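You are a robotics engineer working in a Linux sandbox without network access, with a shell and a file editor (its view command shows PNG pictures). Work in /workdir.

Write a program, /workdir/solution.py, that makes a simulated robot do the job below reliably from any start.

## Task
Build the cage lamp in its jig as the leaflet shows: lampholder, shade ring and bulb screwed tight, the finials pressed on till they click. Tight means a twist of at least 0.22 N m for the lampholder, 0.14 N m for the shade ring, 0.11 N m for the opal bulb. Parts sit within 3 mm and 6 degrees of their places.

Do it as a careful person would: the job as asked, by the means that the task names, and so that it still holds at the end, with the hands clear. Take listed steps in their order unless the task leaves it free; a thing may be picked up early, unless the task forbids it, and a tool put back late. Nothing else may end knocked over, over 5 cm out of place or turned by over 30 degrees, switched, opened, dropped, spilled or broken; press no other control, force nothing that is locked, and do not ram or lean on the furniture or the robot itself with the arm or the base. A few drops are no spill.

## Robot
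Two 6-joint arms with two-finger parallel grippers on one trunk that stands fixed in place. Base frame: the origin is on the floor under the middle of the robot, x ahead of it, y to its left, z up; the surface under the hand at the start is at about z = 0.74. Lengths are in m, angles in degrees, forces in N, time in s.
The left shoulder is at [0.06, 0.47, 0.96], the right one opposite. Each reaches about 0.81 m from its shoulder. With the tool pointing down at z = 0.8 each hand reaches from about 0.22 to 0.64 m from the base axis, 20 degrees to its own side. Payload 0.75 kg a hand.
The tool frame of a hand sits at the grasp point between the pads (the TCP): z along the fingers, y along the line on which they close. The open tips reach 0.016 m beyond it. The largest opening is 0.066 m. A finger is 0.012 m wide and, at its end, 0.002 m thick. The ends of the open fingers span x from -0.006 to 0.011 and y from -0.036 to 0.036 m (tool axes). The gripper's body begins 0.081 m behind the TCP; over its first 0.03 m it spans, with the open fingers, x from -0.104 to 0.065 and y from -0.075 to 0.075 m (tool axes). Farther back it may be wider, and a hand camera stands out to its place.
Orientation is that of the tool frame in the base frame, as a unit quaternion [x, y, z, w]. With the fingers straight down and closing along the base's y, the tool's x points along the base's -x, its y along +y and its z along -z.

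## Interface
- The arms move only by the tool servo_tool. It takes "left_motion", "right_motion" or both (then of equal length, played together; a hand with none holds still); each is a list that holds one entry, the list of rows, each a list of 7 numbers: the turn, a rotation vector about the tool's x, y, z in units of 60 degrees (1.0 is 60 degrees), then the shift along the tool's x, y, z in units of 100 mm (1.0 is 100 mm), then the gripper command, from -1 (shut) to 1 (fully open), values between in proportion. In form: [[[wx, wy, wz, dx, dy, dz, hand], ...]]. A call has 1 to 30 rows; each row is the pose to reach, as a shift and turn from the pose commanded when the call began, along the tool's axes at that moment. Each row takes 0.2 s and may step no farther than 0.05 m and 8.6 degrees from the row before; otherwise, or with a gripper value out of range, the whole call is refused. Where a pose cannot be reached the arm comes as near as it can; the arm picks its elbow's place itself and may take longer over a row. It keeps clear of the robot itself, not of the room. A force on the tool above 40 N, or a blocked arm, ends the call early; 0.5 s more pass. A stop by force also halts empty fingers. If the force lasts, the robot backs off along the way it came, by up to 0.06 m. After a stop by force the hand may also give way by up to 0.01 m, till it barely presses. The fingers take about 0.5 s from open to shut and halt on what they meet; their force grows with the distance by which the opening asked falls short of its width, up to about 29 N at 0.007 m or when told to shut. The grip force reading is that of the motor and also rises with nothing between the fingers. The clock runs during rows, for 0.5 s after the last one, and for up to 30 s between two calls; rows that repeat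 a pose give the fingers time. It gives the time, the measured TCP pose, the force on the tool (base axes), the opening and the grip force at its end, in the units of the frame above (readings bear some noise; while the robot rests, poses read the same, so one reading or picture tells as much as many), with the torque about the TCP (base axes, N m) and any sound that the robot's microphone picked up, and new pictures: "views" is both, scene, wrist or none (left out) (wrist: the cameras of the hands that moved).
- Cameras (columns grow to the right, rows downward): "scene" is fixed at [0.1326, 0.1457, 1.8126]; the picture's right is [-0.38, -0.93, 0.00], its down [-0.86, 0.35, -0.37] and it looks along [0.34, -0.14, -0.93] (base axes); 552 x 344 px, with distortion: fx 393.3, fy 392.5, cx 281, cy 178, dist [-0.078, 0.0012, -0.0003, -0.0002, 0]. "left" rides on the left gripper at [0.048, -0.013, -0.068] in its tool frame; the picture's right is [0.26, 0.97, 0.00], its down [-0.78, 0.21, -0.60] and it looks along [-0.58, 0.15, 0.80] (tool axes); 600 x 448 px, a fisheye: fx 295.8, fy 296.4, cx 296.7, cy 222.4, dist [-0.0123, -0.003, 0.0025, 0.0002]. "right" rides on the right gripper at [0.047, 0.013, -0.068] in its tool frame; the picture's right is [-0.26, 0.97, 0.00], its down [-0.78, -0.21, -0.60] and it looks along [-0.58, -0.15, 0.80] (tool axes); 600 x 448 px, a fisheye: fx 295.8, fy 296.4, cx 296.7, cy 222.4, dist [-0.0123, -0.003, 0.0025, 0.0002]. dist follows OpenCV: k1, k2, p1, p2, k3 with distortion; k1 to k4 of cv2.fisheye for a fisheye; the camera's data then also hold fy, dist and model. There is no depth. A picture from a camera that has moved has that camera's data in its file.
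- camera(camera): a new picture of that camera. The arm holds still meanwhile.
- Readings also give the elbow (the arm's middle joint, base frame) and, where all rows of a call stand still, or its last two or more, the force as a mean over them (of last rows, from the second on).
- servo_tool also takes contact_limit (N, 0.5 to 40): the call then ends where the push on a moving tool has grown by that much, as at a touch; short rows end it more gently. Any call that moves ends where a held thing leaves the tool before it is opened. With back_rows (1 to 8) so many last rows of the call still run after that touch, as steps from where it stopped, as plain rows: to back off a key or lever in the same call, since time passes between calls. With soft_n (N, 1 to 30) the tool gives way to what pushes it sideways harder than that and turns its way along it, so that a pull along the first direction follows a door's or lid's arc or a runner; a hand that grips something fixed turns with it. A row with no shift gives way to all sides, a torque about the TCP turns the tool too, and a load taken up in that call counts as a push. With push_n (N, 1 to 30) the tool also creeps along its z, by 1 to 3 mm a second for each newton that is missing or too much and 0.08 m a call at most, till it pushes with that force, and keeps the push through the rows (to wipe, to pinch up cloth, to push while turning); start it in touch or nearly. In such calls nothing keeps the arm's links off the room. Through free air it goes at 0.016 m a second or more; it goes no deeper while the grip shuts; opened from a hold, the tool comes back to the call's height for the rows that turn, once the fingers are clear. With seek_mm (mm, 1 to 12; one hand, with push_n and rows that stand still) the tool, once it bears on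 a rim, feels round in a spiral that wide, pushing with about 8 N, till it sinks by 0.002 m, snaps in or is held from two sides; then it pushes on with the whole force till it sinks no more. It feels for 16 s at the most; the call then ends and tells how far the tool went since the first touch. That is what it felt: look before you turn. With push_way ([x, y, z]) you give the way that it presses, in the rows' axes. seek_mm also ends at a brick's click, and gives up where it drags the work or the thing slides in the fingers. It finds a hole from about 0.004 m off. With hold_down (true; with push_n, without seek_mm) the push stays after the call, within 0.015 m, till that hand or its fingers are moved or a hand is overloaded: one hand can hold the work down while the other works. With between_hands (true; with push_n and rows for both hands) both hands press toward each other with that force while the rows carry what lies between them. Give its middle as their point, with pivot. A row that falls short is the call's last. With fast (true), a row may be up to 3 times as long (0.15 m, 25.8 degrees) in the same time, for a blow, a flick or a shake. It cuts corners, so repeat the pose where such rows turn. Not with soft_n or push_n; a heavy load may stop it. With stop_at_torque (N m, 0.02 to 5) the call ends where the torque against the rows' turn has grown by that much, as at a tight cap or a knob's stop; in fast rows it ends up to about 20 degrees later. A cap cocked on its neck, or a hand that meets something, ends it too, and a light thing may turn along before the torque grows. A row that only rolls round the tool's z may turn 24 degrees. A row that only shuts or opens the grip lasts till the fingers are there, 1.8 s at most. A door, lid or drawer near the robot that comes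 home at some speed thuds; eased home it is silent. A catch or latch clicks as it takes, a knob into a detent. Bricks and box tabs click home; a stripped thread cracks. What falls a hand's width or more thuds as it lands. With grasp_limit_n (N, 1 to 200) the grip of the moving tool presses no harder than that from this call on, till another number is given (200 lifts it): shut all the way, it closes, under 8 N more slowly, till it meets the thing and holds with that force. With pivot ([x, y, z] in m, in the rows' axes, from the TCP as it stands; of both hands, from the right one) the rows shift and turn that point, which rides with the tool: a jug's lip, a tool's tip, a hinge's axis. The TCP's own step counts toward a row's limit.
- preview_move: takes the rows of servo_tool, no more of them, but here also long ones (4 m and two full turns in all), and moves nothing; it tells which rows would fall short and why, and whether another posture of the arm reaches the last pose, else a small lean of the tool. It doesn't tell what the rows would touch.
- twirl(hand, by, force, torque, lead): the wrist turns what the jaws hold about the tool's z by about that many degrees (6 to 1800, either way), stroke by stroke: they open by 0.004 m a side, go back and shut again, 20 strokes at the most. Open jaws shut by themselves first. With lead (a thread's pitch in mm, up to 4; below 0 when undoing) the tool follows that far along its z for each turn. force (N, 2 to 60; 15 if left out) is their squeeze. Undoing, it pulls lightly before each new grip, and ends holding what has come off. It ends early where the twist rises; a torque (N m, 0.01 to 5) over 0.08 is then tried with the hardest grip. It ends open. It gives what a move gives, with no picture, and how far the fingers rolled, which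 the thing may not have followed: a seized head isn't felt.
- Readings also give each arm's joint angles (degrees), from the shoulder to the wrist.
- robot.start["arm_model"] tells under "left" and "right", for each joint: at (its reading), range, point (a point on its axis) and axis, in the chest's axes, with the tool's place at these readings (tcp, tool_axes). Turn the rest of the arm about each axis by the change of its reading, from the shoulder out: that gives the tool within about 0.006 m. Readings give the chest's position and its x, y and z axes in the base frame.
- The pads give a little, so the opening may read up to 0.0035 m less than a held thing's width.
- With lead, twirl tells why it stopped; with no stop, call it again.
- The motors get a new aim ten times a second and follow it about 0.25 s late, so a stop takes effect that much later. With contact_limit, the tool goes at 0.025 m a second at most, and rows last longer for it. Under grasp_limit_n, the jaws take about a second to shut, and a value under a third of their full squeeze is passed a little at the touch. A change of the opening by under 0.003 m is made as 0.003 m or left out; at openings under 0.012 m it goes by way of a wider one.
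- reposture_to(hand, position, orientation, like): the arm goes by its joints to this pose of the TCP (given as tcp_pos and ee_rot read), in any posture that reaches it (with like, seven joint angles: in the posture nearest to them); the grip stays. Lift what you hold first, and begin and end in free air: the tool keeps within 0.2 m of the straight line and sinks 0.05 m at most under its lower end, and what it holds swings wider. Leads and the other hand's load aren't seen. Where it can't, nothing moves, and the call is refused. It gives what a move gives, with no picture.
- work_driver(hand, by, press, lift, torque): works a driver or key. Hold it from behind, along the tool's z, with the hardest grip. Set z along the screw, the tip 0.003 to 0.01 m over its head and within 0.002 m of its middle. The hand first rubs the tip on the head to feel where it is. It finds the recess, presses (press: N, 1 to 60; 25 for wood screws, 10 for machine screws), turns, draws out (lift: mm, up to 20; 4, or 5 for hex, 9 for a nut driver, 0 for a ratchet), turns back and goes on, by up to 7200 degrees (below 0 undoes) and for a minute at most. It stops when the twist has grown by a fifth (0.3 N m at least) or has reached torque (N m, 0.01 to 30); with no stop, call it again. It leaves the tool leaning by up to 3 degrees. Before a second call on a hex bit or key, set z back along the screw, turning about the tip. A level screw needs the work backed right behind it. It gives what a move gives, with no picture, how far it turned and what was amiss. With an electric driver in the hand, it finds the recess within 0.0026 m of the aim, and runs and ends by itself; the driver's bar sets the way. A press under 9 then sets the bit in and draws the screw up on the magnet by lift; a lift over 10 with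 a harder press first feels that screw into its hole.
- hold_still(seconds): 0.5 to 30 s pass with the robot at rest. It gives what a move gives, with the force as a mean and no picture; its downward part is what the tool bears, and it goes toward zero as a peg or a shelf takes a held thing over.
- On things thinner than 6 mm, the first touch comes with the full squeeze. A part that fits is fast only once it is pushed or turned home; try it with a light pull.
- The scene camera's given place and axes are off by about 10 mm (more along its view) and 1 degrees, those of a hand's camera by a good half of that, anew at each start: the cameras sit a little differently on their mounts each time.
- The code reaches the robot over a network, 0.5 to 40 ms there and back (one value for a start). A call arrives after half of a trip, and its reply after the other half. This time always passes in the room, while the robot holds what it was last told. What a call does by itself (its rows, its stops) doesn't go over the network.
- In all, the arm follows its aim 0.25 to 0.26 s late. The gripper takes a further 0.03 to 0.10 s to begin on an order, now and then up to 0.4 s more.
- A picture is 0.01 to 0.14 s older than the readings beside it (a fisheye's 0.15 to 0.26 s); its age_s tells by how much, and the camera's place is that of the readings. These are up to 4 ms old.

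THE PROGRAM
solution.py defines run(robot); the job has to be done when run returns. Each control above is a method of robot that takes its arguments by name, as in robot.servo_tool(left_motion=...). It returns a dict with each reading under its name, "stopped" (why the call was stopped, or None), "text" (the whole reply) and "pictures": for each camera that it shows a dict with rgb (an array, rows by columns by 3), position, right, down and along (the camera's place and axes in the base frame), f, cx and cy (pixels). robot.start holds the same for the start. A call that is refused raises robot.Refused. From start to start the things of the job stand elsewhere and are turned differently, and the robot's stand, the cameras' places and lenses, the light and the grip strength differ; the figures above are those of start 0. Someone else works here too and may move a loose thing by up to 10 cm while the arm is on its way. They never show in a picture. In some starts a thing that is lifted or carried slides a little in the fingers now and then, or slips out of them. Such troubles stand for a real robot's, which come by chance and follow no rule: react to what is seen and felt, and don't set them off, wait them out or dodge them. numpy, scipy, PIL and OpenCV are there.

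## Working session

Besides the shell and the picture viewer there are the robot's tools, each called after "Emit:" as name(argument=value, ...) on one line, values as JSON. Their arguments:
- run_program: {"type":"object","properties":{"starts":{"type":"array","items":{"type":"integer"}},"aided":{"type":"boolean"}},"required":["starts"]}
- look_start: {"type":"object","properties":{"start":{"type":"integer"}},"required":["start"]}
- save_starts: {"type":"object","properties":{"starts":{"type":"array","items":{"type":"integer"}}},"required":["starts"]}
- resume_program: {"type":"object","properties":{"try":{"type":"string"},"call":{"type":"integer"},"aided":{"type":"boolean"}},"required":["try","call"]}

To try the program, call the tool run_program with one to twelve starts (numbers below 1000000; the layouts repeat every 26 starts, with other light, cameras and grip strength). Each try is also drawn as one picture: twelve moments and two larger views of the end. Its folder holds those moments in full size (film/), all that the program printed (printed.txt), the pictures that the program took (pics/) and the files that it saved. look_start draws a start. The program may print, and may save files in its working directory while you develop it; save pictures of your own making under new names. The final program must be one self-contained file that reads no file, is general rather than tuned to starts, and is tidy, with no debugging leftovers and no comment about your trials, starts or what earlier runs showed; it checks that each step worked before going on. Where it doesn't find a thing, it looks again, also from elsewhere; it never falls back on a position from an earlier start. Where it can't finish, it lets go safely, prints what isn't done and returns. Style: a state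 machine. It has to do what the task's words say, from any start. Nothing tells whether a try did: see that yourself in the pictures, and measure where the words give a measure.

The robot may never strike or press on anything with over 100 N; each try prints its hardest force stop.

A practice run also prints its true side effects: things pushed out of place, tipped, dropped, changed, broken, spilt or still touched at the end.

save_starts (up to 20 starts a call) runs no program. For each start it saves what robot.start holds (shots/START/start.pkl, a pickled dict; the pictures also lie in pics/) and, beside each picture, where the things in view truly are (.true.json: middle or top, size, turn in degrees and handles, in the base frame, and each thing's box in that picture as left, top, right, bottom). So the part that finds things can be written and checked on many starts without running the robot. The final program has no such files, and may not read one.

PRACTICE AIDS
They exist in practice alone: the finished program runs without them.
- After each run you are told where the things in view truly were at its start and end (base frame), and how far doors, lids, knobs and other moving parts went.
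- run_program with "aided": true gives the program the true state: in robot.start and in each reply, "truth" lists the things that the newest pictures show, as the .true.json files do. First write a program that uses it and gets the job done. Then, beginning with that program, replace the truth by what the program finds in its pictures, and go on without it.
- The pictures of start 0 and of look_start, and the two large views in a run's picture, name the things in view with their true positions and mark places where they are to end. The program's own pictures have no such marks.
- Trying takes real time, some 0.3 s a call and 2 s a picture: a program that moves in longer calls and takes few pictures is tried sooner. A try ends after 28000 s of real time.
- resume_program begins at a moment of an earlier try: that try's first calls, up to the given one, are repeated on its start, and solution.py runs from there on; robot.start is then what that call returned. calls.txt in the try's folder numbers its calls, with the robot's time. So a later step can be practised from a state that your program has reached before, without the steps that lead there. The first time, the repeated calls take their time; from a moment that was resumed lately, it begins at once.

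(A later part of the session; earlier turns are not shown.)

```bash
cd /workdir; cat src/i_carry.py
```

```text
# ------------------------------------------------------------------ carries

HOVER, LIFT = 0.012, 0.035


def level(millimetres, yaw=0.0, radius=0.0):
    return pose(polar(radius / 1000, yaw, millimetres / 1000), rot(2, yaw))


# The leaflet's steps: the part, the thing that takes it, its poses on that thing (far ones first), and the heights
# over such a pose at which it has to get past a rim.
ASSEMBLY = {
    "cord grip": ("jig", [level(12)], (21,)),
    "collar": ("cord grip", [level(30)], (68, 55)),
    "hub": ("cord grip", [level(46)], (52, 39)),
    "lampholder": ("cord grip", [level(86)], (12,)),
    "sleeve": ("lampholder", [level(-14)], (70,)),
    "shade ring": ("lampholder", [level(36)], (20,)),
    "bulb": ("lampholder", [level(30)], (26,)),
    "rib": ("hub", [level(26, rad(yaw), 40) for yaw in (30, -30, 90, -90, 150, -150)], (21.4,)),
    "hoop": ("hub", [level(195.2, rad(30))], (14,)),
    "finial": ("rib", [level(175.3, 0, 35.7)], (9.2,)),
}
KIT = Counter({name: 6 if name in ("rib", "finial") else 1 for name in ASSEMBLY})
PEGS = ("cord grip", "bulb", "rib")  # These go into their seats, the others go over them.
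HANDED = ("bulb", "rib")  # These cannot stand, so they change grips from hand to hand.
LIGHT = ("rib", "hoop", "finial")  # These swing in the fingers at a touch.
PRESSES = ((12, 0), (17, 2), (22, 4))  # Forces on a finial, each with the degrees by which it is wiggled.

# The twist given to each thread lies well over what counts as tight, and under that of the thread below it.
Thread = namedtuple("Thread", "twist turns travel")
THREADS = {"lampholder": Thread(0.65, 4.05, 0.006), "shade ring": Thread(0.35, 3.25, 0.0065), "bulb": Thread(0.28, 3, 0.011)}


class Seat:
    """A place for a part: on a base, or with none on the table or in the air."""

    def __init__(self, offset, base=None, rims=(0,)):
        self.offset, self.base, self.rims = offset, base, np.array(rims) / 1000
        self.entry = self.rims[0]

    @property
    def place(self):
        return self.base.place @ self.offset if self.base else self.offset

    @property
    def axis(self):
        return self.base.place[:3, 2] if self.base else UP


def seats_for(name, fitted):
    """The seats for a kind of part on the things fitted so far that are still empty, far ones first."""
    base_name, offsets, rims = ASSEMBLY[name]
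    bases = sorted((thing for thing in fitted if thing.name == base_name), key=lambda thing: -thing.middle[0])
    return [Seat(offset, base, rims) for base in bases for offset in offsets
            if not any(t.seat and t.seat.base is base and np.array_equal(t.seat.offset, offset) for t in fitted)]


def finished_lamp(jig):
    things = [jig]
    for name in ASSEMBLY:
        things += [Thing(name, seat.place) for seat in seats_for(name, things)]
    return things[1:]


class Carry:
    """An arm takes a thing with a copy of one style of grip and leaves it at a seat with another copy."""

    def __init__(self, cost, arm, thing, grips, style, take, seat, leave):
        self.cost, self.arm, self.thing, self.seat = cost, arm, thing, seat
        self.hold, self.width = grips.poses[style, take], grips.widths[style]
        self.turn, self.doubt = grips.turns[leave] @ inverse(grips.turns[take]), np.zeros(3)

    @property
    def goal(self):
        return self.seat.place @ self.turn

    @property
    def slant(self):
        """How far the hoop's eyes lie over and under its middle."""
        return 0.076 * norm(np.cross(self.thing.place[:3, 2], self.seat.axis)) if self.thing.name == "hoop" else 0

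    @property
    def height(self):
        """How far the thing is over its seat; of the hoop, its highest eye."""
        return (self.thing.place - self.goal)[:3, 3] @ self.seat.axis + self.slant

    @property
    def offset(self):
        """How far the thing is beside its seat."""
        return norm((self.thing.place - self.goal)[:2, 3])

    @property
    def at_seat(self):
        """Whether the thing is on its way down to a seat on the lamp."""
        return bool(self.seat.base) and self.offset < 0.02 and self.height > -0.02

    def tool(self, height):
        """The pose of the tool at which its load is a height over its seat."""
        return shifted(self.goal @ inverse(self.arm.grip), height * self.seat.axis)

    def mouth(self, rim):
        """Where the thing's lower end meets a rim."""
        return apply(self.goal, (rim + self.thing.shape.bottom) * UP)

    def landmarks(self):
        """Points of the thing and of its base that a view should show, most of them near where the two meet."""
        points = np.vstack([apply(part.place, part.shape.points) for part in (self.thing, self.seat.base)])
        order = np.argsort(norm(points - self.mouth(self.seat.entry), axis=1))
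        return points[order[np.int32(np.linspace(0, 1, 70, endpoint=False) ** 3 * len(points))]]

    def square_up(self):
        """Takes the thing as held flat between the pads, within which it can only have slid and swung."""
        off = inverse(self.thing.place @ self.hold) @ self.arm.tool
        self.arm.grip = inverse(self.hold @ pose(off[:3, 3] * [1, 0, 1], rot(1, rotvec(off[:3, :3])[1])))
        self.thing.place = self.arm.tool @ self.arm.grip

    def past(self, rim):
        return self.height < rim - 0.003

    def try_rim(self, rim, go, failures):
        """One go at lowering the thing past a rim: straight down at first, then with slanting
        stabs and, where the grip bears it, with rocking. Later goes aim aside, the way that the views leave in doubt."""
        arm, name, mouth = self.arm, self.thing.name, self.mouth(rim)
        aside = (polar(0.0003 * min(failures, 3), 2.4 * go + failures)
                 + (go > 1) * (-1) ** (go + failures) * min(1.3 + failures / 2, 2.3) * self.doubt)
        if go == 0 or name in ("hoop", "finial") or go == 2 and name == "rib":
            if rim == self.seat.entry:
                arm.settle(shifted(self.tool(rim + 0.009), aside), mouth, 0.0011, 0.004)
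            return arm.slide(shifted(self.tool(rim - 0.006), aside), 0.005)
        outward, sign = heading(mouth - shoulder(arm.side)), 1 if name in PEGS else -1
        twist = 0 if self.thing.round or name in LIGHT else rad((0, 2, -2, -2, 2)[go - 1])
        tool = shifted(turned(self.tool(rim), twist * UP, mouth), aside)
        if go < 3 or name in LIGHT:
            way = polar(1, outward + rad(40) * (-1) ** (go // 2 + failures))
            arm.stab(tool, mouth, way, sign * rad(4))
        else:
            stroke = sign * np.array([-0.0025, 0.003 + 0.02 * (mouth[2] - TABLE - 0.033)])
            arm.rock(tool, mouth, polar(1, outward + rad(130 * (go - 3) + 50 * failures)), stroke, rad(4))

    def ease_down(self, step):
        """Lowers the thing toward its seat in steps, for as long as it follows."""
        before = np.inf
        while 0.0015 < self.height < before - 0.004:
            before = self.height
            self.arm.slide(self.tool(max(before - step, -0.0025)), 0.006)

    def sink_to(self, height):
        """Pushes the thing down, and stirs it where it wedges, until it is felt at that height over its seat."""
        for force in (0, 5, 8, 12):
            if force:
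                self.arm.bear(shifted(self.tool(self.height - 0.002), polar(0.003, rad(np.arange(0, 720, 40)))), force)
            self.arm.slide(self.tool(height - 0.004), 0.008)
            if self.height < height + 0.0035:
                return True
        return False

    def withdraw(self):
        """Draws the thing up until it is clear of its seat."""
        for beyond in (0.01, 0.016, 0.028):
            clear = self.height - 2 * self.slant - self.seat.entry
            if clear < 0.005:
                self.arm.slide(shifted(self.arm.tool, (beyond - clear) * self.seat.axis), 0.008)


def strokes(arm, tools, costs):
    """For each copy of a grip, how many clockwise steps to further copies stay possible."""
    postures = arm.linkage.joints(tools)
    onward = np.isfinite(np.roll(costs, 1, 1)) & (np.abs(np.roll(postures, 1, 1) - postures).max(-1) < 1)
    possible = [np.isfinite(costs)] + [np.roll(onward, k, 1) for k in range(costs.shape[1] // 2)]
    return np.cumprod(possible, 0)[1:].sum(0)


def cheapest(plans):
    return min(filter(None, plans), key=lambda carries: carries[0].cost, default=[])


class Carrier:
    """Plans the carries that bring one of some like things to a seat. A held thing starts with the grip that it has.
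    A plan is a list of carries, of which the first bears the whole cost, and it is empty if there is no way."""

    EASY, DETOUR = 2.4, 1.6

    def __init__(self, cell, things):
        self.cell, self.things, self.name, self.grips = cell, things, things[0].name, things[0].grips
        holder = cell.holder
        if holder:
            self.grips = self.grips.including(inverse(holder.grip), holder.held)
            self.takes = {(holder, holder.load): np.full(self.grips.poses.shape[:2], np.inf)}
            self.takes[holder, holder.load][-1, 0] = 0
        else:
            self.takes = {key: costs for thing in things for key, costs in self.take_costs(thing, thing.place).items()}
        self.obstacles = Obstacles(cell.spheres(things if len(things) == 1 else ()))

    def take_costs(self, thing, place):
        obstacles = Obstacles(self.cell.spheres([thing]))
        return {(arm, thing): self.grips.costs_at(arm, place, self.cell.lift_for(thing), obstacles) for arm in self.cell.arms}

    def leave_costs(self, seat):
        leaves = {}
        for arm in self.cell.arms:
            costs = self.grips.costs_at(arm, seat.place, seat.entry + HOVER, self.obstacles)
            costs[(self.grips.costs >= MAKESHIFT) & bool(seat.base)] = np.inf
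            if seat.base and self.name in THREADS:
                steps = strokes(arm, seat.place @ self.grips.poses, costs)
                costs = np.where(steps >= 2, costs + np.clip(2 - steps / 4, 0, 2), np.inf)
            leaves[arm] = costs + 0.8 * (1 + (seat.place @ self.grips.poses)[..., 2, 2])
        return leaves

    def direct(self, takes, seat, leaves):
        plans = []
        for (arm, thing), costs in takes.items():
            totals = costs.min(1) + leaves[arm].min(1)
            style = totals.argmin()
            if np.isfinite(totals[style]):
                plans.append([Carry(totals[style], arm, thing, self.grips, style, costs[style].argmin(),
                                    seat, leaves[arm][style].argmin())])
        return cheapest(plans)

    def aside(self, takes, lying):
        """Plans that leave the thing standing or lying on free spots of the table."""
        thing, clutter = self.things[0], Obstacles(self.cell.spheres(self.things[:1]), 0)
        poses = [pose(axes=rot(2, yaw)) @ rest for rest in rests(self.name) if (rest[2, 2] < 1) == lying
                 for yaw in (SIXTHS if lying else [0])]
        for spot in self.cell.free_spots(min(thing.shape.radius, 0.06))[:18:3]:
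            seats = [Seat(spot @ rest) for rest in poses if clutter.gaps(thing.spheres(spot @ rest)).min() > 0.02]
            plans = [self.direct(takes, seat, self.leave_costs(seat)) for seat in seats]
            yield from sorted(filter(None, plans), key=lambda carries: carries[0].cost)

    def put_aside(self):
        return next(self.aside(self.takes, False), []) or next(self.aside(self.takes, True), [])

    def by_table(self, takes, seat, leaves, lying):
        """A carry to a spot on the table from which the thing can be taken in a better way."""
        for first, in self.aside(takes, lying):
            anew = self.take_costs(first.thing, first.goal)
            then = (self.direct(anew, seat, leaves) or self.name in HANDED and self.by_hand(anew, seat, leaves)
                    or lying and self.by_table(anew, seat, leaves, False))
            if then:
                first.cost += then[0].cost + self.DETOUR
                return [first]
        return []

    def by_hand(self, takes, seat, leaves):
        """Two carries that meet in the air, where one hand takes the thing from the other."""
        grips, shape = self.grips, self.things[0].shape
        axes = Rotation.random(2500, random_state=CHANCE).as_matrix()
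        places = pose(CHANCE.normal([0.3, 0, 1.03], [0.06, 0.12, 0.05], (2500, 3)) - axes @ shape.middle, axes)
        obstacles = Obstacles(self.cell.spheres(self.things))

        def postures(arm, style, turn_, at):
            tools = at @ grips.poses[style, turn_]
            return arm.linkage.joints(np.array([tools, backed(tools, STAND_OFF)]))

        @cache
        def strains(arm, style, turn_):
            return arm.strain(postures(arm, style, turn_, places)).max(0) + 0.15 * (1 - axes[:, 2, 2])

        @cache
        def hand(style, turn_):
            hold, opening = grips.poses[style, turn_], opening_for(grips.widths[style])
            return np.vstack([placed(backed(hold, back), hand_balls(opening)) for back in (0, STAND_OFF / 2, STAND_OFF)])

        def best_styles(costs, most):
            return [(costs[style].min(), style, costs[style].argmin()) for style in np.argsort(costs.min(1))[:most]
                    if np.isfinite(costs[style].min())]

        pairs = [(first + second + (strains(giver, style, take) + strains(giver.other, next_style, turn_)).min(),
                  first + second + self.DETOUR, giver, thing, (style, take), (next_style, turn_), leave)
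                 for (giver, thing), costs in takes.items() for first, style, take in best_styles(costs, 240 // len(takes))
                 for second, next_style, leave in best_styles(leaves[giver.other], 50) for turn_ in range(0, len(grips.turns), 3)]
        for least, cost, giver, thing, one, two, leave in sorted(pairs, key=lambda pair: pair[0])[:1500]:
            if np.isinf(least) or clearance(hand(*one), hand(*two)) < 0.008:
                continue
            costs = strains(giver, *one) + strains(giver.other, *two)
            for k in np.argsort(costs)[:min(6, np.isfinite(costs).sum())]:
                giving, taking = (arm.spheres(postures(arm, *grip, places[k]), OPEN, loaded=False).reshape(-1, 4)
                                  for arm, grip in ((giver, one), (giver.other, two)))
                if (obstacles.gaps(np.vstack([giving, taking, thing.spheres(places[k])]), headroom=3).min() > 0.03
                        and min(clearance(giving, taking[taking[:, 3] > 0.04]), clearance(taking, giving[giving[:, 3] > 0.04])) > 0.02):
                    return [Carry(cost + costs[k] / 2, giver, thing, grips, *one, Seat(places[k]), one[1]),
                            Carry(0, giver.other, thing, grips, *two, seat, leave)]
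        return []

    def plan(self, seat):
        task = self.takes, seat, self.leave_costs(seat)
        plan = self.direct(*task)
        if plan and plan[0].cost < self.EASY or all(np.isinf(costs.min()) for costs in self.takes.values()):
            return plan
        if self.name in HANDED:
            return cheapest([plan, self.by_hand(*task)]) or self.by_table(*task, True)
        return cheapest([plan, self.by_table(*task, False)]) or self.by_table(*task, True)


class Turner:
    """Turns a part on its thread, stroke by stroke, with the grip that allows the longest strokes."""

    STEP = rad(15)
    FREE, FIRM = 0.1, 0.33  # Twists: of a part that runs free, and of one on which the pads may begin to slip.
    SPRING = 2.6  # The twist that the wrist builds up in one step against a part that stands.

    def __init__(self, cell, thing, seat, turns):
        self.thing, self.seat, self.thread = thing, seat, THREADS[thing.name]
        grips, obstacles, options = thing.grips, Obstacles(cell.spheres([thing])), []
        for arm in cell.arms:
            costs = grips.costs_at(arm, seat.place, 0, obstacles)
            steps = strokes(arm, seat.place @ grips.poses, np.where(costs < 3.5, costs, np.inf))
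            merits = np.minimum(steps, 10) - 0.3 * costs - 3 * grips.costs[:, None] - 8 * (1 + grips.poses[..., 2, 2])
            merits[steps < 2] = -np.inf
            best = np.unravel_index(merits.argmax(), merits.shape)
            options.append((merits[best] + (arm.load is thing), arm, grips.poses[best], grips.widths[best[0]], steps[best]))
        _, self.arm, self.hold, self.width, self.steps = max(options, key=lambda option: option[0])
        self.turns, self.idle, self.twist, self.firm_steps = turns, [0.15], 0.0, 0.0

    @property
    def tight(self):
        return self.twist >= self.thread.twist or self.firm_steps > 1.3

    @property
    def place(self):
        return self.seat.place @ pose(max(1 - self.turns / self.thread.turns, 0) * self.thread.travel * UP)

    def tool(self, step):
        return self.place @ pose(axes=rot(2, -step * self.STEP)) @ self.hold

    def sweep(self, first, last, rows=2):
        return [self.tool(step) for step in np.linspace(first, last, int(rows * abs(last - first)) + 2)[1:]]

    def stroke(self):
        """One clockwise stroke: in one sweep while the part runs free, slowly near its thread's end, then in
        small steps while its twist is measured against the reading of free strokes. Ends open."""
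        arm, wanted, step = self.arm, self.thread.twist, 0.0
        arm.move_fingers(0)
        if abs(arm.width - self.width) > 0.007:
            raise Setback(f"the fingers missed the {self.thing.name}")
        if self.twist <= self.FREE:
            near_end = self.turns + self.steps * self.STEP / (2 * np.pi) > self.thread.turns - 0.2
            try:
                arm.bear(self.sweep(0, self.steps, 4 if near_end else 2), 3, stop_at_torque=0.08 if near_end else 0.25)
                step = self.steps
                self.idle.append(arm.torque[2])
            except Stopped:
                off = arm.tool[:3, :3] @ self.tool(0)[:3, :3].T
                step = np.clip(wrap(-heading(off[:, 0]) - 1.5) + 1.5, 0, None) / self.STEP
        while step < self.steps and not self.tight:
            more = max(wanted - self.twist, wanted / 2) / self.SPRING
            step += more
            arm.bear([self.tool(step)], 3)
            self.twist = arm.torque[2] - max(np.median(self.idle), 0.1)
            self.firm_steps += more * (self.twist > self.FIRM)
        self.turns += step * self.STEP / (2 * np.pi)
        arm.move_fingers(opening_for(self.width))
        if not self.tight:
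            arm.bear(self.sweep(step, 0), 0)
```

```bash
cd /workdir; cat src/j_cell.py
```

```text
# -------------------------------------------------------------------- cell

# Poses of a hand over the table: x, distance to its own side, z, and inward yaw and lean.
SURVEY = [(0.44, 0.42, 1.06, -5, -8), (0.42, 0.52, 1.04, 80, 10), (0.5, 0.39, 1.04, 50, -20), (0.46, 0.24, 1.07, 20, 0),
          (0.42, 0.25, 1.04, -25, -25), (0.38, 0.10, 1.04, -70, -12), (0.29, 0.14, 1.04, 5, -5), (0.42, 0.06, 1.03, 45, 25)]
PARK = (0.27, 0.42, 1.07, 20, 0)
STEM = ("cord grip", "hub", "lampholder", "shade ring", "bulb")


def posture(side, x, y, z, yaw, lean):
    s = SIDES[side]
    return backward(side, pose([x, -s * y, z], tool_axes(s * rad(yaw), rad(lean))))


class Cell:
    """The robot and what it knows of the things on the table."""

    def __init__(self, robot):
        self.robot, self.things, self.heard = robot, [], ""
        self.floor, self.sway = 0.96, np.eye(4)
        self.arms = [Arm(self, side) for side in SIDES]
        for arm in self.arms:
            arm.read(robot.start)
            arm.linkage.mount = inverse(told_pose(robot.start, arm.side)) @ told_camera(robot.start["pictures"][arm.side])

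    def call(self, name, **arguments):
        reply = getattr(self.robot, name)(**arguments)
        for arm in self.arms:
            arm.read(reply)
        self.heard += reply["text"]
        return reply

    def look(self, arm):
        return View(arm, self.robot.camera(camera=arm.side)["pictures"][arm.side])

    def named(self, name):
        return [thing for thing in self.things if thing.name == name]

    @property
    def jig(self):
        return self.named("jig")[0]

    @property
    def fitted(self):
        return self.named("jig") + [thing for thing in self.things if thing.seat]

    @property
    def holder(self):
        return next((arm for arm in self.arms if arm.load), None)

    def spheres(self, without=()):
        return np.vstack([BODY] + [thing.spheres() for thing in self.things if thing not in without])

    def lift_for(self, thing):
        """How far a thing has to rise to come free."""
        for seat in seats_for(thing.name, self.fitted):
            off = apply(inverse(seat.place), thing.place[:3, 3])
            if norm(off[:2]) < 0.015:
                return max(seat.entry + HOVER - off[2], 0.003)
        return LIFT

    def free_spots(self, radius):
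        """Clear places on the table that both hands reach, best first."""
        spots = apply(self.jig.place, np.stack(np.meshgrid(np.arange(-0.19, 0.12, 0.02), np.arange(-0.3, 0.4, 0.02), 0), -1).reshape(-1, 3))
        room = cKDTree(self.spheres()[:, :2]).query(spots[:, :2])[0] - radius
        reach = np.max([norm(spots[:, :2] - shoulder(side)[:2], axis=1) for side in SIDES], 0)
        costs = np.maximum(reach, 0.58) - np.minimum(room, 0.07) - 0.7 * np.minimum(norm(spots - self.jig.place[:3, 3], axis=1), 0.2)
        return [pose(spots[k]) for k in np.argsort(costs) if room[k] > 0.03 and spots[k, 0] > SLAB[0] + 0.1]

    def path_to(self, arm, goal, margin=0.022):
        without = [own.load for own in self.arms]
        return route(arm, goal, Obstacles(np.vstack([self.spheres(without), arm.other.spheres()]), self.floor), margin)

    def go(self, arm, goal, then=()):
        """Takes an arm to a posture. The other arm makes room for that and for the postures to follow."""
        other, idle = arm.other, posture(arm.other.side, *PARK)
        movable = not other.load and travel(other.q, idle) > 0.03
        crowded = Obstacles(other.spheres(), 0).gaps(arm.spheres(np.array([goal, *then]))).min() < 0.02
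        path = None if crowded and movable else self.path_to(arm, goal)
        if path is None and movable:
            self.go_alone(other, idle)
        self.go_alone(arm, goal, path)

    def go_alone(self, arm, goal, path=None):
        for margin in (0.022, 0.008, 0.002):
            path = self.path_to(arm, goal, margin) if path is None else path
        if path is None:
            arm.troubles.append(goal)
            raise Setback(f"no path was found for the {arm.side} arm")
        arm.follow(path, 0.035 if arm.load else 0.045)
        arm.arrive(goal)

    def lay_down(self, arm):
        """Lowers the load to the table just as it hangs in the fingers, and lets it go."""
        thing, clutter = arm.load, Obstacles(self.spheres([arm.load]), 0)
        drop = underside(arm.spheres()) - TABLE
        for spot, yaw in product(self.free_spots(0.03)[::3], SIXTHS):
            tool = shifted(turned(arm.tool, yaw * UP, thing.middle), np.r_[spot[:2, 3] - thing.middle[:2], -drop])
            postures = arm.linkage.joints(np.array([raised(tool, 0.02), tool, arm.before(tool)]))
            if arm.strain(postures).max() < 2 and clutter.gaps(arm.spheres(postures)).min() > 0.015:
                self.go(arm, postures[0])
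                arm.slide(tool)
                return arm.let_go(arm.held)
        raise Setback(f"there is no room to put the {thing.name} down")

    def watch(self, arm, points, spared=NOTHING, **wishes):
        """Views of the points by an empty hand that keeps clear of the spared spheres: one, or none."""
        screens = np.vstack([self.spheres(), arm.other.spheres(loaded=False)])
        for _, goal in viewpoints(arm, points, Obstacles(np.vstack([screens, spared])), screens, **wishes)[:4]:
            with suppress(Stopped):
                if travel(goal, arm.q) < 0.001:
                    if arm.opening < OPEN:
                        arm.move_fingers(OPEN)
                    return [self.look(arm)]
                path = self.path_to(arm, goal)
                if path is not None:
                    arm.opening = OPEN
                    self.go_alone(arm, goal, path)
                    return [self.look(arm)]
        return []

    def measure(self, guesses, views, drift=0.001, landmarks=()):
        return Fit(guesses, views, lambda thing: self.spheres([thing]), drift, landmarks)

    def sway_lamp(self, sway):
        for thing in self.fitted[1:]:
            thing.place = sway @ inverse(self.sway) @ thing.place
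        self.sway = sway

    def gauge(self, ways, views):
        """Measures things, each within its ways, against the jig and the lamp, or against the hoop once that is on.
        The lamp may sway a little, and it may have turned for good in its socket."""
        self.sway_lamp(np.eye(4))
        jig, guesses = self.jig, [Guess([thing], ways[thing]) for thing in ways]
        hoop = [thing for thing in self.named("hoop") if thing.seat]
        if hoop:
            return self.measure(guesses + [Guess(hoop, freedom(0.001, 0.3, 1))], views, 0.002, hoop)
        stem = [thing for thing in self.fitted if thing.name in STEM]
        cage = [] if seats_for("rib", self.fitted) else [thing for thing in self.named("rib") if thing.seat]
        guesses.append(Guess([jig]))
        if stem:
            guesses.append(Guess(stem + cage, np.hstack([swings(stem[0], jig.middle, np.eye(3), (0.4, 0.4, 2)), freedom(0.0003)])))
        fit = self.measure(guesses, views, 0.0016, [jig] + stem + cage)
        self.sway_lamp(guesses[-1].move)
        self.sway = self.sway @ turned(np.eye(4), -rotvec(self.sway[:3, :3]) * UP, jig.middle)
        return fit

    def fit_load(self, arm, views, fit_within):
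        """Fits a load within its slack. If it is not plain to see there, looks for it wherever it can
        have slid and swung to between the pads."""
        thing, grip, fit = arm.load, arm.grip, fit_within(arm.slack())
        if fit.support[thing] < PLAIN_TO_SEE:
            spheres, slides = self.spheres([thing]), np.linspace(-0.03, 0.03, 9)
            grips = [pose((x, 0, z), rot(1, rad(swing))) @ grip for x, z, swing in product(slides, slides, range(-24, 25, 12))]
            _, place = likeliest(try_guess(thing.name, arm.tool @ other, 1.6 * arm.slack(), views, spheres, 0.0016) for other in grips
                            if norm(apply(other, thing.shape.beads)[:, ::2], axis=1).min() < 0.012)
            arm.take(thing, inverse(arm.tool) @ place)
            if fit_within(arm.slack()).support[thing] > fit.support[thing] + 0.08:
                raise Setback(f"the {thing.name} has slid in the fingers")
            arm.take(thing, grip)
        if fit.support[thing] < LIKELY:
            raise Setback(f"the {thing.name} is not seen in the hand")
        return fit

    def gauge_load(self, carry, views, leeway):
        """Measures how a part sits in the fingers and, for a finial, how its rib leans."""
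        arm, thing, base, ways = carry.arm, carry.thing, carry.seat.base, {}
        if thing.name == "rib":
            carry.square_up()
        if base.name == "rib":
            base.sit_on(base.seat)
            ways[base] = swings(base, base.place[:3, 3], base.place[:3, :3], (0.6, 0.3, 1.5))
        fit = self.fit_load(arm, views, lambda slack: self.gauge({thing: leeway * slack, **ways}, views))
        if base in ways:
            base.place = fit.places[base]
        arm.take(thing, inverse(arm.tool) @ fit.places[thing])
        carry.doubt = fit.doubt(thing, base, carry.mouth(carry.seat.entry))

    def perch(self, thing, seat_place, rims, views):
        """Puts a part where the views show it best: on its seat, or caught on a rim over it. Returns the support."""
        found = []
        for height in (0, *rims):
            thing.place = seat_place @ pose(height * UP)
            fit = self.gauge({thing: seated(thing)}, views)
            found.append((fit.support[thing], fit.places[thing]))
            if fit.support[thing] > PLAIN_TO_SEE:
                break
        support, thing.place = likeliest(found)
        return support

    def chart(self, views, near=None):
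        """A chart of the whole table, or of its part near a point."""
        corners = apply(self.jig.place, oblong(-0.23, 0.33, -0.65, 0.65, 0))[:, :2]
        low, high = corners.min(0), corners.max(0)
        return Chart(views, low, high) if near is None else Chart(views, *(np.clip(near[:2], low, high) + [[-0.2], [0.2]]))

    def candidates(self, name, chart, levels, most, ways):
        """Poses for a kind of thing that is not placed yet, each with its support, best first."""
        spheres, stands = self.spheres(), self.named("racks") + [self.jig]
        taken, under = cKDTree(self.spheres(stands)[:, :2]), cKDTree(np.vstack([t.spheres()[:, :2] for t in stands]))

        def allowed(point):
            on_stand = under.query(point[:2])[0] < (0.008 if point[2] < TABLE + 0.005 else 0.006 + shape_of(name).radius / 2)
            return taken.query(point[:2])[0] > 0.008 and on_stand == (point[2] > TABLE + 0.005)

        found = [likeliest(try_guess(name, guess, ways, chart.views, spheres) for guess in group)
                 for group in chart.guesses(name, levels, most, allowed)]
        return sorted(found, key=lambda fit: -fit[0] * (0.85 + 0.15 * fit[1][2, 2]))

    def adopt(self, name, found, count=1, least=SURE):
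        """Adds things at the best of the found poses that are sure enough and apart."""
        for support, place in found:
            thing = Thing(name, place)
            if (support > least and len(self.named(name)) < count
                    and all(norm(thing.middle - like.middle) > 0.014 for like in self.named(name))):
                self.things.append(thing)

    def look_round(self, point):
        """Views of the table about a point, from above and from several sides."""
        points = np.r_[point[:2], TABLE + 0.02] + np.vstack([ring(0.04, 0, 6), ring(0.1, 0, 12)])
        spared = balls(-120, 120, -120, 120, 0, 100, 50) + np.r_[point[:2], TABLE, 0]
        arm, views = min(self.arms, key=lambda arm: norm(shoulder(arm.side) - point)), []
        for _ in range(3):
            views += self.watch(arm, points, spared, far=0.24, dip=rad(55), beside=views)
        return views

    def find_more(self, name, views, near=None):
        """Looks for one more thing of a kind: near a point, or all over the table and then closer
        at doubtful places. Tells whether it was found."""
        count = len(self.named(name)) + 1
        found = self.candidates(name, self.chart(views, near), [0, 0.012, 0.024], 6, resting(name, 0.004)) if views else []
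        self.adopt(name, found, count)
        doubtful = [place[:3, 3] for _, place in found[:2] if near is None]
        return len(self.named(name)) == count or any(self.find_more(name, self.look_round(spot), spot) for spot in doubtful)

    def scan(self, rise=0.0):
        """Views of the whole table from both hands."""
        left, right = self.arms
        views = []
        for arm, stops in ((right, SURVEY[::-1]), (left, SURVEY)):
            for x, y, z, yaw, lean in stops:
                goal = posture(arm.side, x, y, z + rise, yaw, lean + 200 * rise)
                if Obstacles(self.spheres()).gaps(arm.spheres(goal)).min() > 0.02:
                    with suppress(Setback):
                        self.go(arm, goal)
                        views.append(self.look(arm))
        return views

    def take_stock(self, views):
        """Calibrates the arms on views of the whole table, and finds the jig, the racks, the leaflet and the parts."""
        calibrate(views, 0.002, 20)
        calibrate(views, 0.0015, 6)
        self.adopt("jig", sorted((try_guess("jig", guess, freedom(0.004, spin=1.5), views, NOTHING)
                                  for guess in Chart(views, (0.25, -0.4), (0.7, 0.7)).jig_guesses()), key=lambda fit: -fit[0]))
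        if not self.things:
            raise Setback("the jig was not found")
        jig, racks = self.jig, Thing("racks", self.jig.place)
        calibrate(views, 0.00125, 3, [apply(jig.place, corners.reshape(-1, 3) / 1000) for corners in RAISED])
        racks.place = self.measure([Guess([racks], freedom(0.002, spin=0.7))], views).places[racks]
        jig.place = try_guess("jig", racks.place, freedom(0.001), views, NOTHING)[1]
        self.things.append(racks)
        chart, home = self.chart(views), racks.place
        self.adopt("leaflet", self.candidates("leaflet", chart, [0], 2, freedom(0.012, 1, 2)), least=0)
        self.adopt("rib", [try_guess("rib", home @ t, freedom(0.002, 1, 2, 0.001), views, self.spheres()) for t in RIB_HOMES], 6, LIKELY)
        self.adopt("cord grip", [try_guess("cord grip", home @ GRIP_HOME, freedom(0.002, 1, 5), views, self.spheres())], 1, LIKELY)
        self.adopt("bulb", [try_guess("bulb", home @ BULB_HOME, freedom(0.002, 2, lift=0.002), views, self.spheres())])
        for name, height in (("hub", 0), ("hoop", 0.012), ("collar", 0), ("shade ring", 0.024), ("sleeve", 0), ("bulb", 0),
                             ("lampholder", 0.024), ("finial", 0)):
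            if not self.named(name):
                self.adopt(name, self.candidates(name, chart, [height], 2 + 4 * KIT[name] // 3, resting(name, 0.004)), KIT[name])
        self.floor = TABLE
        for name in (KIT - Counter(thing.name for thing in self.things)).elements():
            self.find_more(name, views)
```

```bash
cd /workdir; cat src/k_job.py
```

```text
# ------------------------------------------------------------ state machine

class Job:
    """Each state is a method that does one piece of the work and returns the next state."""

    PATIENCE = 8

    def __init__(self, robot, cell=None):
        self.cell = cell or Cell(robot)
        self.carries, self.tidied, self.setbacks = [], [], Counter()
        self.wanted, self.turner, self.lost = next(iter(ASSEMBLY)), None, False
        self.goes = self.presses = 0

    def run(self, state):
        while state:
            state = self.step(state)

    def step(self, state):
        try:
            return state()
        except (Setback, self.cell.robot.Refused) as setback:
            print(f"{state.__name__}: {setback}")
            self.setbacks[len(self.cell.fitted)] += 1
            self.lost = isinstance(setback, Lost)
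            return self.recover if self.failures < self.PATIENCE + 3 else self.finish

    @property
    def failures(self):
        """How often the present step has gone wrong."""
        return self.setbacks[len(self.cell.fitted)]

    @property
    def carry(self):
        return self.carries[0]

    def survey(self):
        """Looks over the table."""
        cell = self.cell
        for arm in cell.arms:
            arm.take_aim()
        cell.take_stock(cell.scan(0.004 * self.failures))
        return self.tidy

    def tidy(self):
        """Moves parts away from the jig that the growing lamp would put out of reach."""
        cell, order = self.cell, list(ASSEMBLY)
        lamp = finished_lamp(cell.jig)
        for thing in cell.things:
            if (thing.name in order[order.index(self.wanted) + 1:] and not thing.seat and thing not in self.tidied
                    and norm((thing.middle - cell.jig.middle)[:2]) < 0.19):
                self.tidied.append(thing)
                earlier = order[:order.index(thing.name)]
                gone = [thing] + [other for other in cell.things if other.name in earlier]
                obstacles = Obstacles(np.vstack([cell.spheres(gone)] + [part.spheres() for part in lamp if part.name in earlier]))
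                if min(thing.grips.costs_at(arm, thing.place, LIFT, obstacles).min() for arm in cell.arms) > 1.8:
                    self.carries = Carrier(cell, [thing]).put_aside()
                    if self.carries:
                        return self.fetch
        return self.choose

    def choose(self):
        """Picks the leaflet's next step and plans its carries."""
        cell, self.carries, self.turner = self.cell, [], None
        if self.failures >= self.PATIENCE:
            return self.finish
        for self.wanted in ASSEMBLY:
            seats = seats_for(self.wanted, cell.fitted)
            if seats:
                loose = [thing for thing in cell.named(self.wanted) if not thing.seat]
                if not loose:
                    return self.search_table
                self.carries = Carrier(cell, loose).plan(seats[0])
                if not self.carries:
                    raise Setback(f"no way was found to carry the {self.wanted}")
                return self.fetch
        return self.finish

    def fetch(self):
        """Brings the hand in front of the thing and looks whether it is still there."""
        cell, carry = self.cell, self.carry
        arm, thing, tool = carry.arm, carry.thing, carry.thing.place @ carry.hold
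        arm.opening = opening_for(carry.width)
        cell.go(arm, arm.joints(arm.before(tool)), arm.joints([tool, raised(tool, cell.lift_for(thing))]))
        if arm.other.load:
            views = [cell.look(arm), cell.look(arm.other)]
            fit = cell.fit_load(arm.other, views, lambda slack: cell.measure([Guess([thing], 1.2 * slack)], views, 0.0016))
        else:
            fit = cell.measure([Guess([thing], resting(thing.name, 0.002))], [cell.look(arm)])
        if fit.support[thing] < LIKELY:
            raise Lost(f"the {thing.name} is not where it was")
        thing.place = shifted(fit.places[thing], fit.drifts[0])
        return self.grasp

    def grasp(self):
        """Closes the fingers on the thing and lifts it, or takes it over from the other hand."""
        cell, carry = self.cell, self.carry
        arm, thing, place, giver = carry.arm, carry.thing, carry.thing.place, carry.arm.other
        if giver.load:
            giver.grip = inverse(giver.tool) @ place
        arm.settle(place @ carry.hold, thing.middle, 0.0015, 0.002)
        if underside(placed(place @ carry.hold, fingers(0))) < TABLE + 0.0025:  # A flat thing needs the tips on the table.
            arm.slide(raised(place @ carry.hold, -0.004), 0.005)
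        arm.move_fingers(0)
        cell.heard = ""
        if not max(carry.width - 0.005, 0.002) < arm.width < carry.width + 0.003:
            raise Lost(f"the fingers missed the {thing.name}")
        lift = cell.lift_for(thing)
        arm.take(thing, inverse(arm.tool) @ place)
        carry.square_up()
        if giver.load:
            giver.let_go(giver.held)
        else:
            arm.slide(raised(arm.tool, lift))
        return self.bring

    def bring(self):
        """Carries the thing to a point over its seat, or to where the other hand takes it."""
        cell, carry, arm = self.cell, self.carry, self.carry.arm
        if len(self.carries) > 1:
            cell.go(arm, arm.joints(carry.tool(0)))
            self.carries.pop(0)
            return self.fetch
        cell.go(arm, arm.joints(carry.tool(carry.seat.entry + HOVER)), arm.joints([carry.tool(0), arm.before(carry.tool(0))]))
        self.goes = self.presses = 0
        return self.align if carry.seat.base else self.set_down

    def set_down(self):
        """Leaves the thing on the table."""
        carry = self.carry
        carry.arm.slide(carry.tool(-0.003), 0.008)
        carry.arm.let_go(carry.width)
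        carry.thing.place = carry.goal
        return self.tidy

    def align(self):
        """Measures the held part against the lamp: from its own hand, and from the other one at as many sides as it takes."""
        cell, carry, arm = self.cell, self.carry, self.carry.arm
        spared = arm.spheres(arm.joints([carry.tool(0), arm.before(carry.tool(0))]), OPEN).reshape(-1, 4)
        views = [cell.look(arm)]
        for _ in range(3):
            more = cell.watch(arm.other, carry.landmarks(), spared, beside=views)
            if more or len(views) == 1:
                views += more
                cell.gauge_load(carry, views, 1 + 0.3 * (self.goes > 0) + min(self.failures, 3) / 3)
            if not more or norm(carry.doubt) < (0.0004 if self.failures else 0.0006):
                break
        return self.probe if carry.thing.name in LIGHT else self.insert

    def insert(self):
        """Lowers a firmly held part past each rim on its way and onto its seat, by feel."""
        carry, name = self.carry, self.carry.thing.name
        for rim in carry.seat.rims:
            for go in range(6):
                if not carry.past(rim):
                    carry.try_rim(rim, go, self.failures)
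            if not carry.past(rim):
                raise Setback(f"the {name} did not go in")
        if not carry.sink_to(THREADS[name].travel if name in THREADS else 0):
            raise Setback(f"the {name} did not go all the way down")
        return self.screw if name in THREADS else self.release

    def probe(self):
        """Has one go at the seat with a part that may swing in the fingers."""
        carry = self.carry
        carry.try_rim(carry.seat.entry, self.goes, self.failures)
        self.goes += 1
        return self.lower if carry.past(carry.seat.entry) else self.back_off

    def lower(self):
        """Lowers that part all the way, and looks whether it has gone in or has only swung aside."""
        cell, carry = self.cell, self.carry
        for step in (0.009, 0.013):
            carry.ease_down(step)
            cell.gauge_load(carry, [cell.look(arm) for arm in cell.arms], 1.3)
            if carry.offset > 0.004 or not carry.past(carry.seat.entry):
                break
            if carry.thing.name == "finial":
                return self.press
            if carry.height < (0.0065 if carry.thing.name == "hoop" else 0.003):
                return self.release
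        return self.back_off

    def back_off(self):
        """Lifts the part after a miss, so that it springs back in the pads."""
        self.carry.withdraw()
        if self.goes > 3:
            raise Setback(f"the {self.carry.thing.name} did not go in")
        return self.align

    def press(self):
        """Presses the finial down, harder each time, until it is heard to click."""
        carry, (force, wiggle) = self.carry, PRESSES[self.presses]
        self.presses += 1
        with suppress(Stopped):
            carry.arm.press(carry.tool(carry.height), carry.thing.middle, force, wiggle)
        if "snap" in self.cell.heard or "click" in self.cell.heard:
            return self.leave
        if carry.arm.emptied or self.presses == len(PRESSES):
            raise Setback("the finial did not click")
        return self.lower

    def screw(self):
        """Leaves the part on its thread and takes the best grip for turning."""
        cell, carry = self.cell, self.carry
        self.turner = turner = Turner(cell, carry.thing, carry.seat, self.turner.turns if self.turner else 0.0)
        if carry.arm.load:
            carry.arm.let_go(carry.width)
        carry.thing.place, arm = turner.place, turner.arm
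        arm.opening = opening_for(turner.width)
        cell.go(arm, arm.joints(arm.before(turner.tool(0))), arm.joints(turner.sweep(0, turner.steps)))
        arm.slide(turner.tool(0))
        return self.tighten

    def tighten(self):
        """Gives the part one more stroke; it has to get tight after about the turns that its thread has."""
        turner, thing = self.turner, self.carry.thing
        turner.stroke()
        if not turner.tight:
            if turner.turns > turner.thread.turns + 3:
                raise Lost(f"the {thing.name} does not get tight")
            return self.tighten
        if turner.turns < turner.thread.turns - 1.5:
            raise Setback(f"the {thing.name} jams on its thread")
        return self.leave

    def leave(self):
        """Lets go of a part that is fast."""
        hand, carry = self.turner or self.carry, self.carries.pop()
        carry.thing.sit_on(carry.seat)
        hand.arm.let_go(hand.width)
        return self.choose

    def release(self):
        """Leaves the part on its seat."""
        self.carry.arm.let_go(self.carry.width)
        return self.verify

    def verify(self):
        """Looks whether the part sits on its seat; if it seems not to, looks again from elsewhere."""
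        cell, carry, thing = self.cell, self.carry, self.carry.thing
        views = [cell.look(arm) for arm in cell.arms]
        for arm in (*cell.arms, None):
            if cell.perch(thing, carry.goal, carry.seat.rims, views) > LIKELY and carry.height < 0.004:
                thing.sit_on(carry.seat)
                return self.choose
            if arm:
                views = views[-2:] + cell.watch(arm, carry.landmarks(), beside=views[-1:])
        raise Lost(f"the {thing.name} is not on its seat")

    def recover(self):
        """Frees the hands from whatever they met, and goes on with what they still hold."""
        cell = self.cell
        if not self.carries:
            return self.choose if cell.things else self.survey
        for arm in cell.arms:
            if arm.emptied:
                arm.load, self.lost = None, True
        carry, arm = self.carry, (self.turner or self.carry).arm
        if not arm.load and norm(arm.tool[:3, 3] - carry.thing.middle) < carry.thing.shape.radius + 0.02:
            arm.troubles.append(arm.q)
            arm.let_go(carry.width)
        if not cell.holder:
            return self.search if self.lost else self.screw if self.turner else self.choose
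        if carry.at_seat and arm.load:
            carry.withdraw()
        return self.replan

    def replan(self):
        """Finds another way with the held part: to its seat, or to the table, from where it is taken anew."""
        cell, arm, name = self.cell, self.cell.holder, self.carry.thing.name
        arm.troubles.append(arm.q)
        carrier = Carrier(cell, [arm.load])
        onward = name == self.wanted and self.failures < self.PATIENCE and (self.failures % 3 or name in HANDED)
        plan = onward and carrier.plan(seats_for(name, cell.fitted)[0]) or carrier.put_aside()
        if plan:
            self.carries = plan
            return self.bring
        cell.lay_down(arm)
        return self.search

    def search(self):
        """Looks for a lost part: on the lamp if it was there, and on the table around its last place."""
        cell, carry, thing = self.cell, self.carry, self.carry.thing
        point = thing.middle
        if carry.at_seat:
            views = [view for arm in cell.arms for view in cell.watch(arm, carry.landmarks())]
            if cell.perch(thing, carry.goal, carry.seat.rims, views) > SURE:
                return self.choose
        cell.things.remove(thing)
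        self.carries = []
        cell.find_more(thing.name, cell.look_round(point), point)
        return self.tidy

    def search_table(self):
        """Looks all over the table for the part that is wanted next."""
        if not self.cell.find_more(self.wanted, self.cell.scan(0.04 + 0.004 * self.failures)):
            raise Setback(f"no {self.wanted} was found")
        return self.choose

    def finish(self):
        """Clears the hands and tells what is not done."""
        cell = self.cell
        for arm in cell.arms:
            with suppress(Setback, cell.robot.Refused):
                if arm.load:
                    cell.lay_down(arm)
                cell.go(arm, posture(arm.side, *PARK))
        undone = KIT - Counter(thing.name for thing in cell.fitted)
        print("Not fitted: " + ", ".join(f"{count} x {name}" for name, count in undone.items()) if undone else "The lamp is built.")


def run(robot):
    job = Job(robot)
    job.run(job.survey)
```

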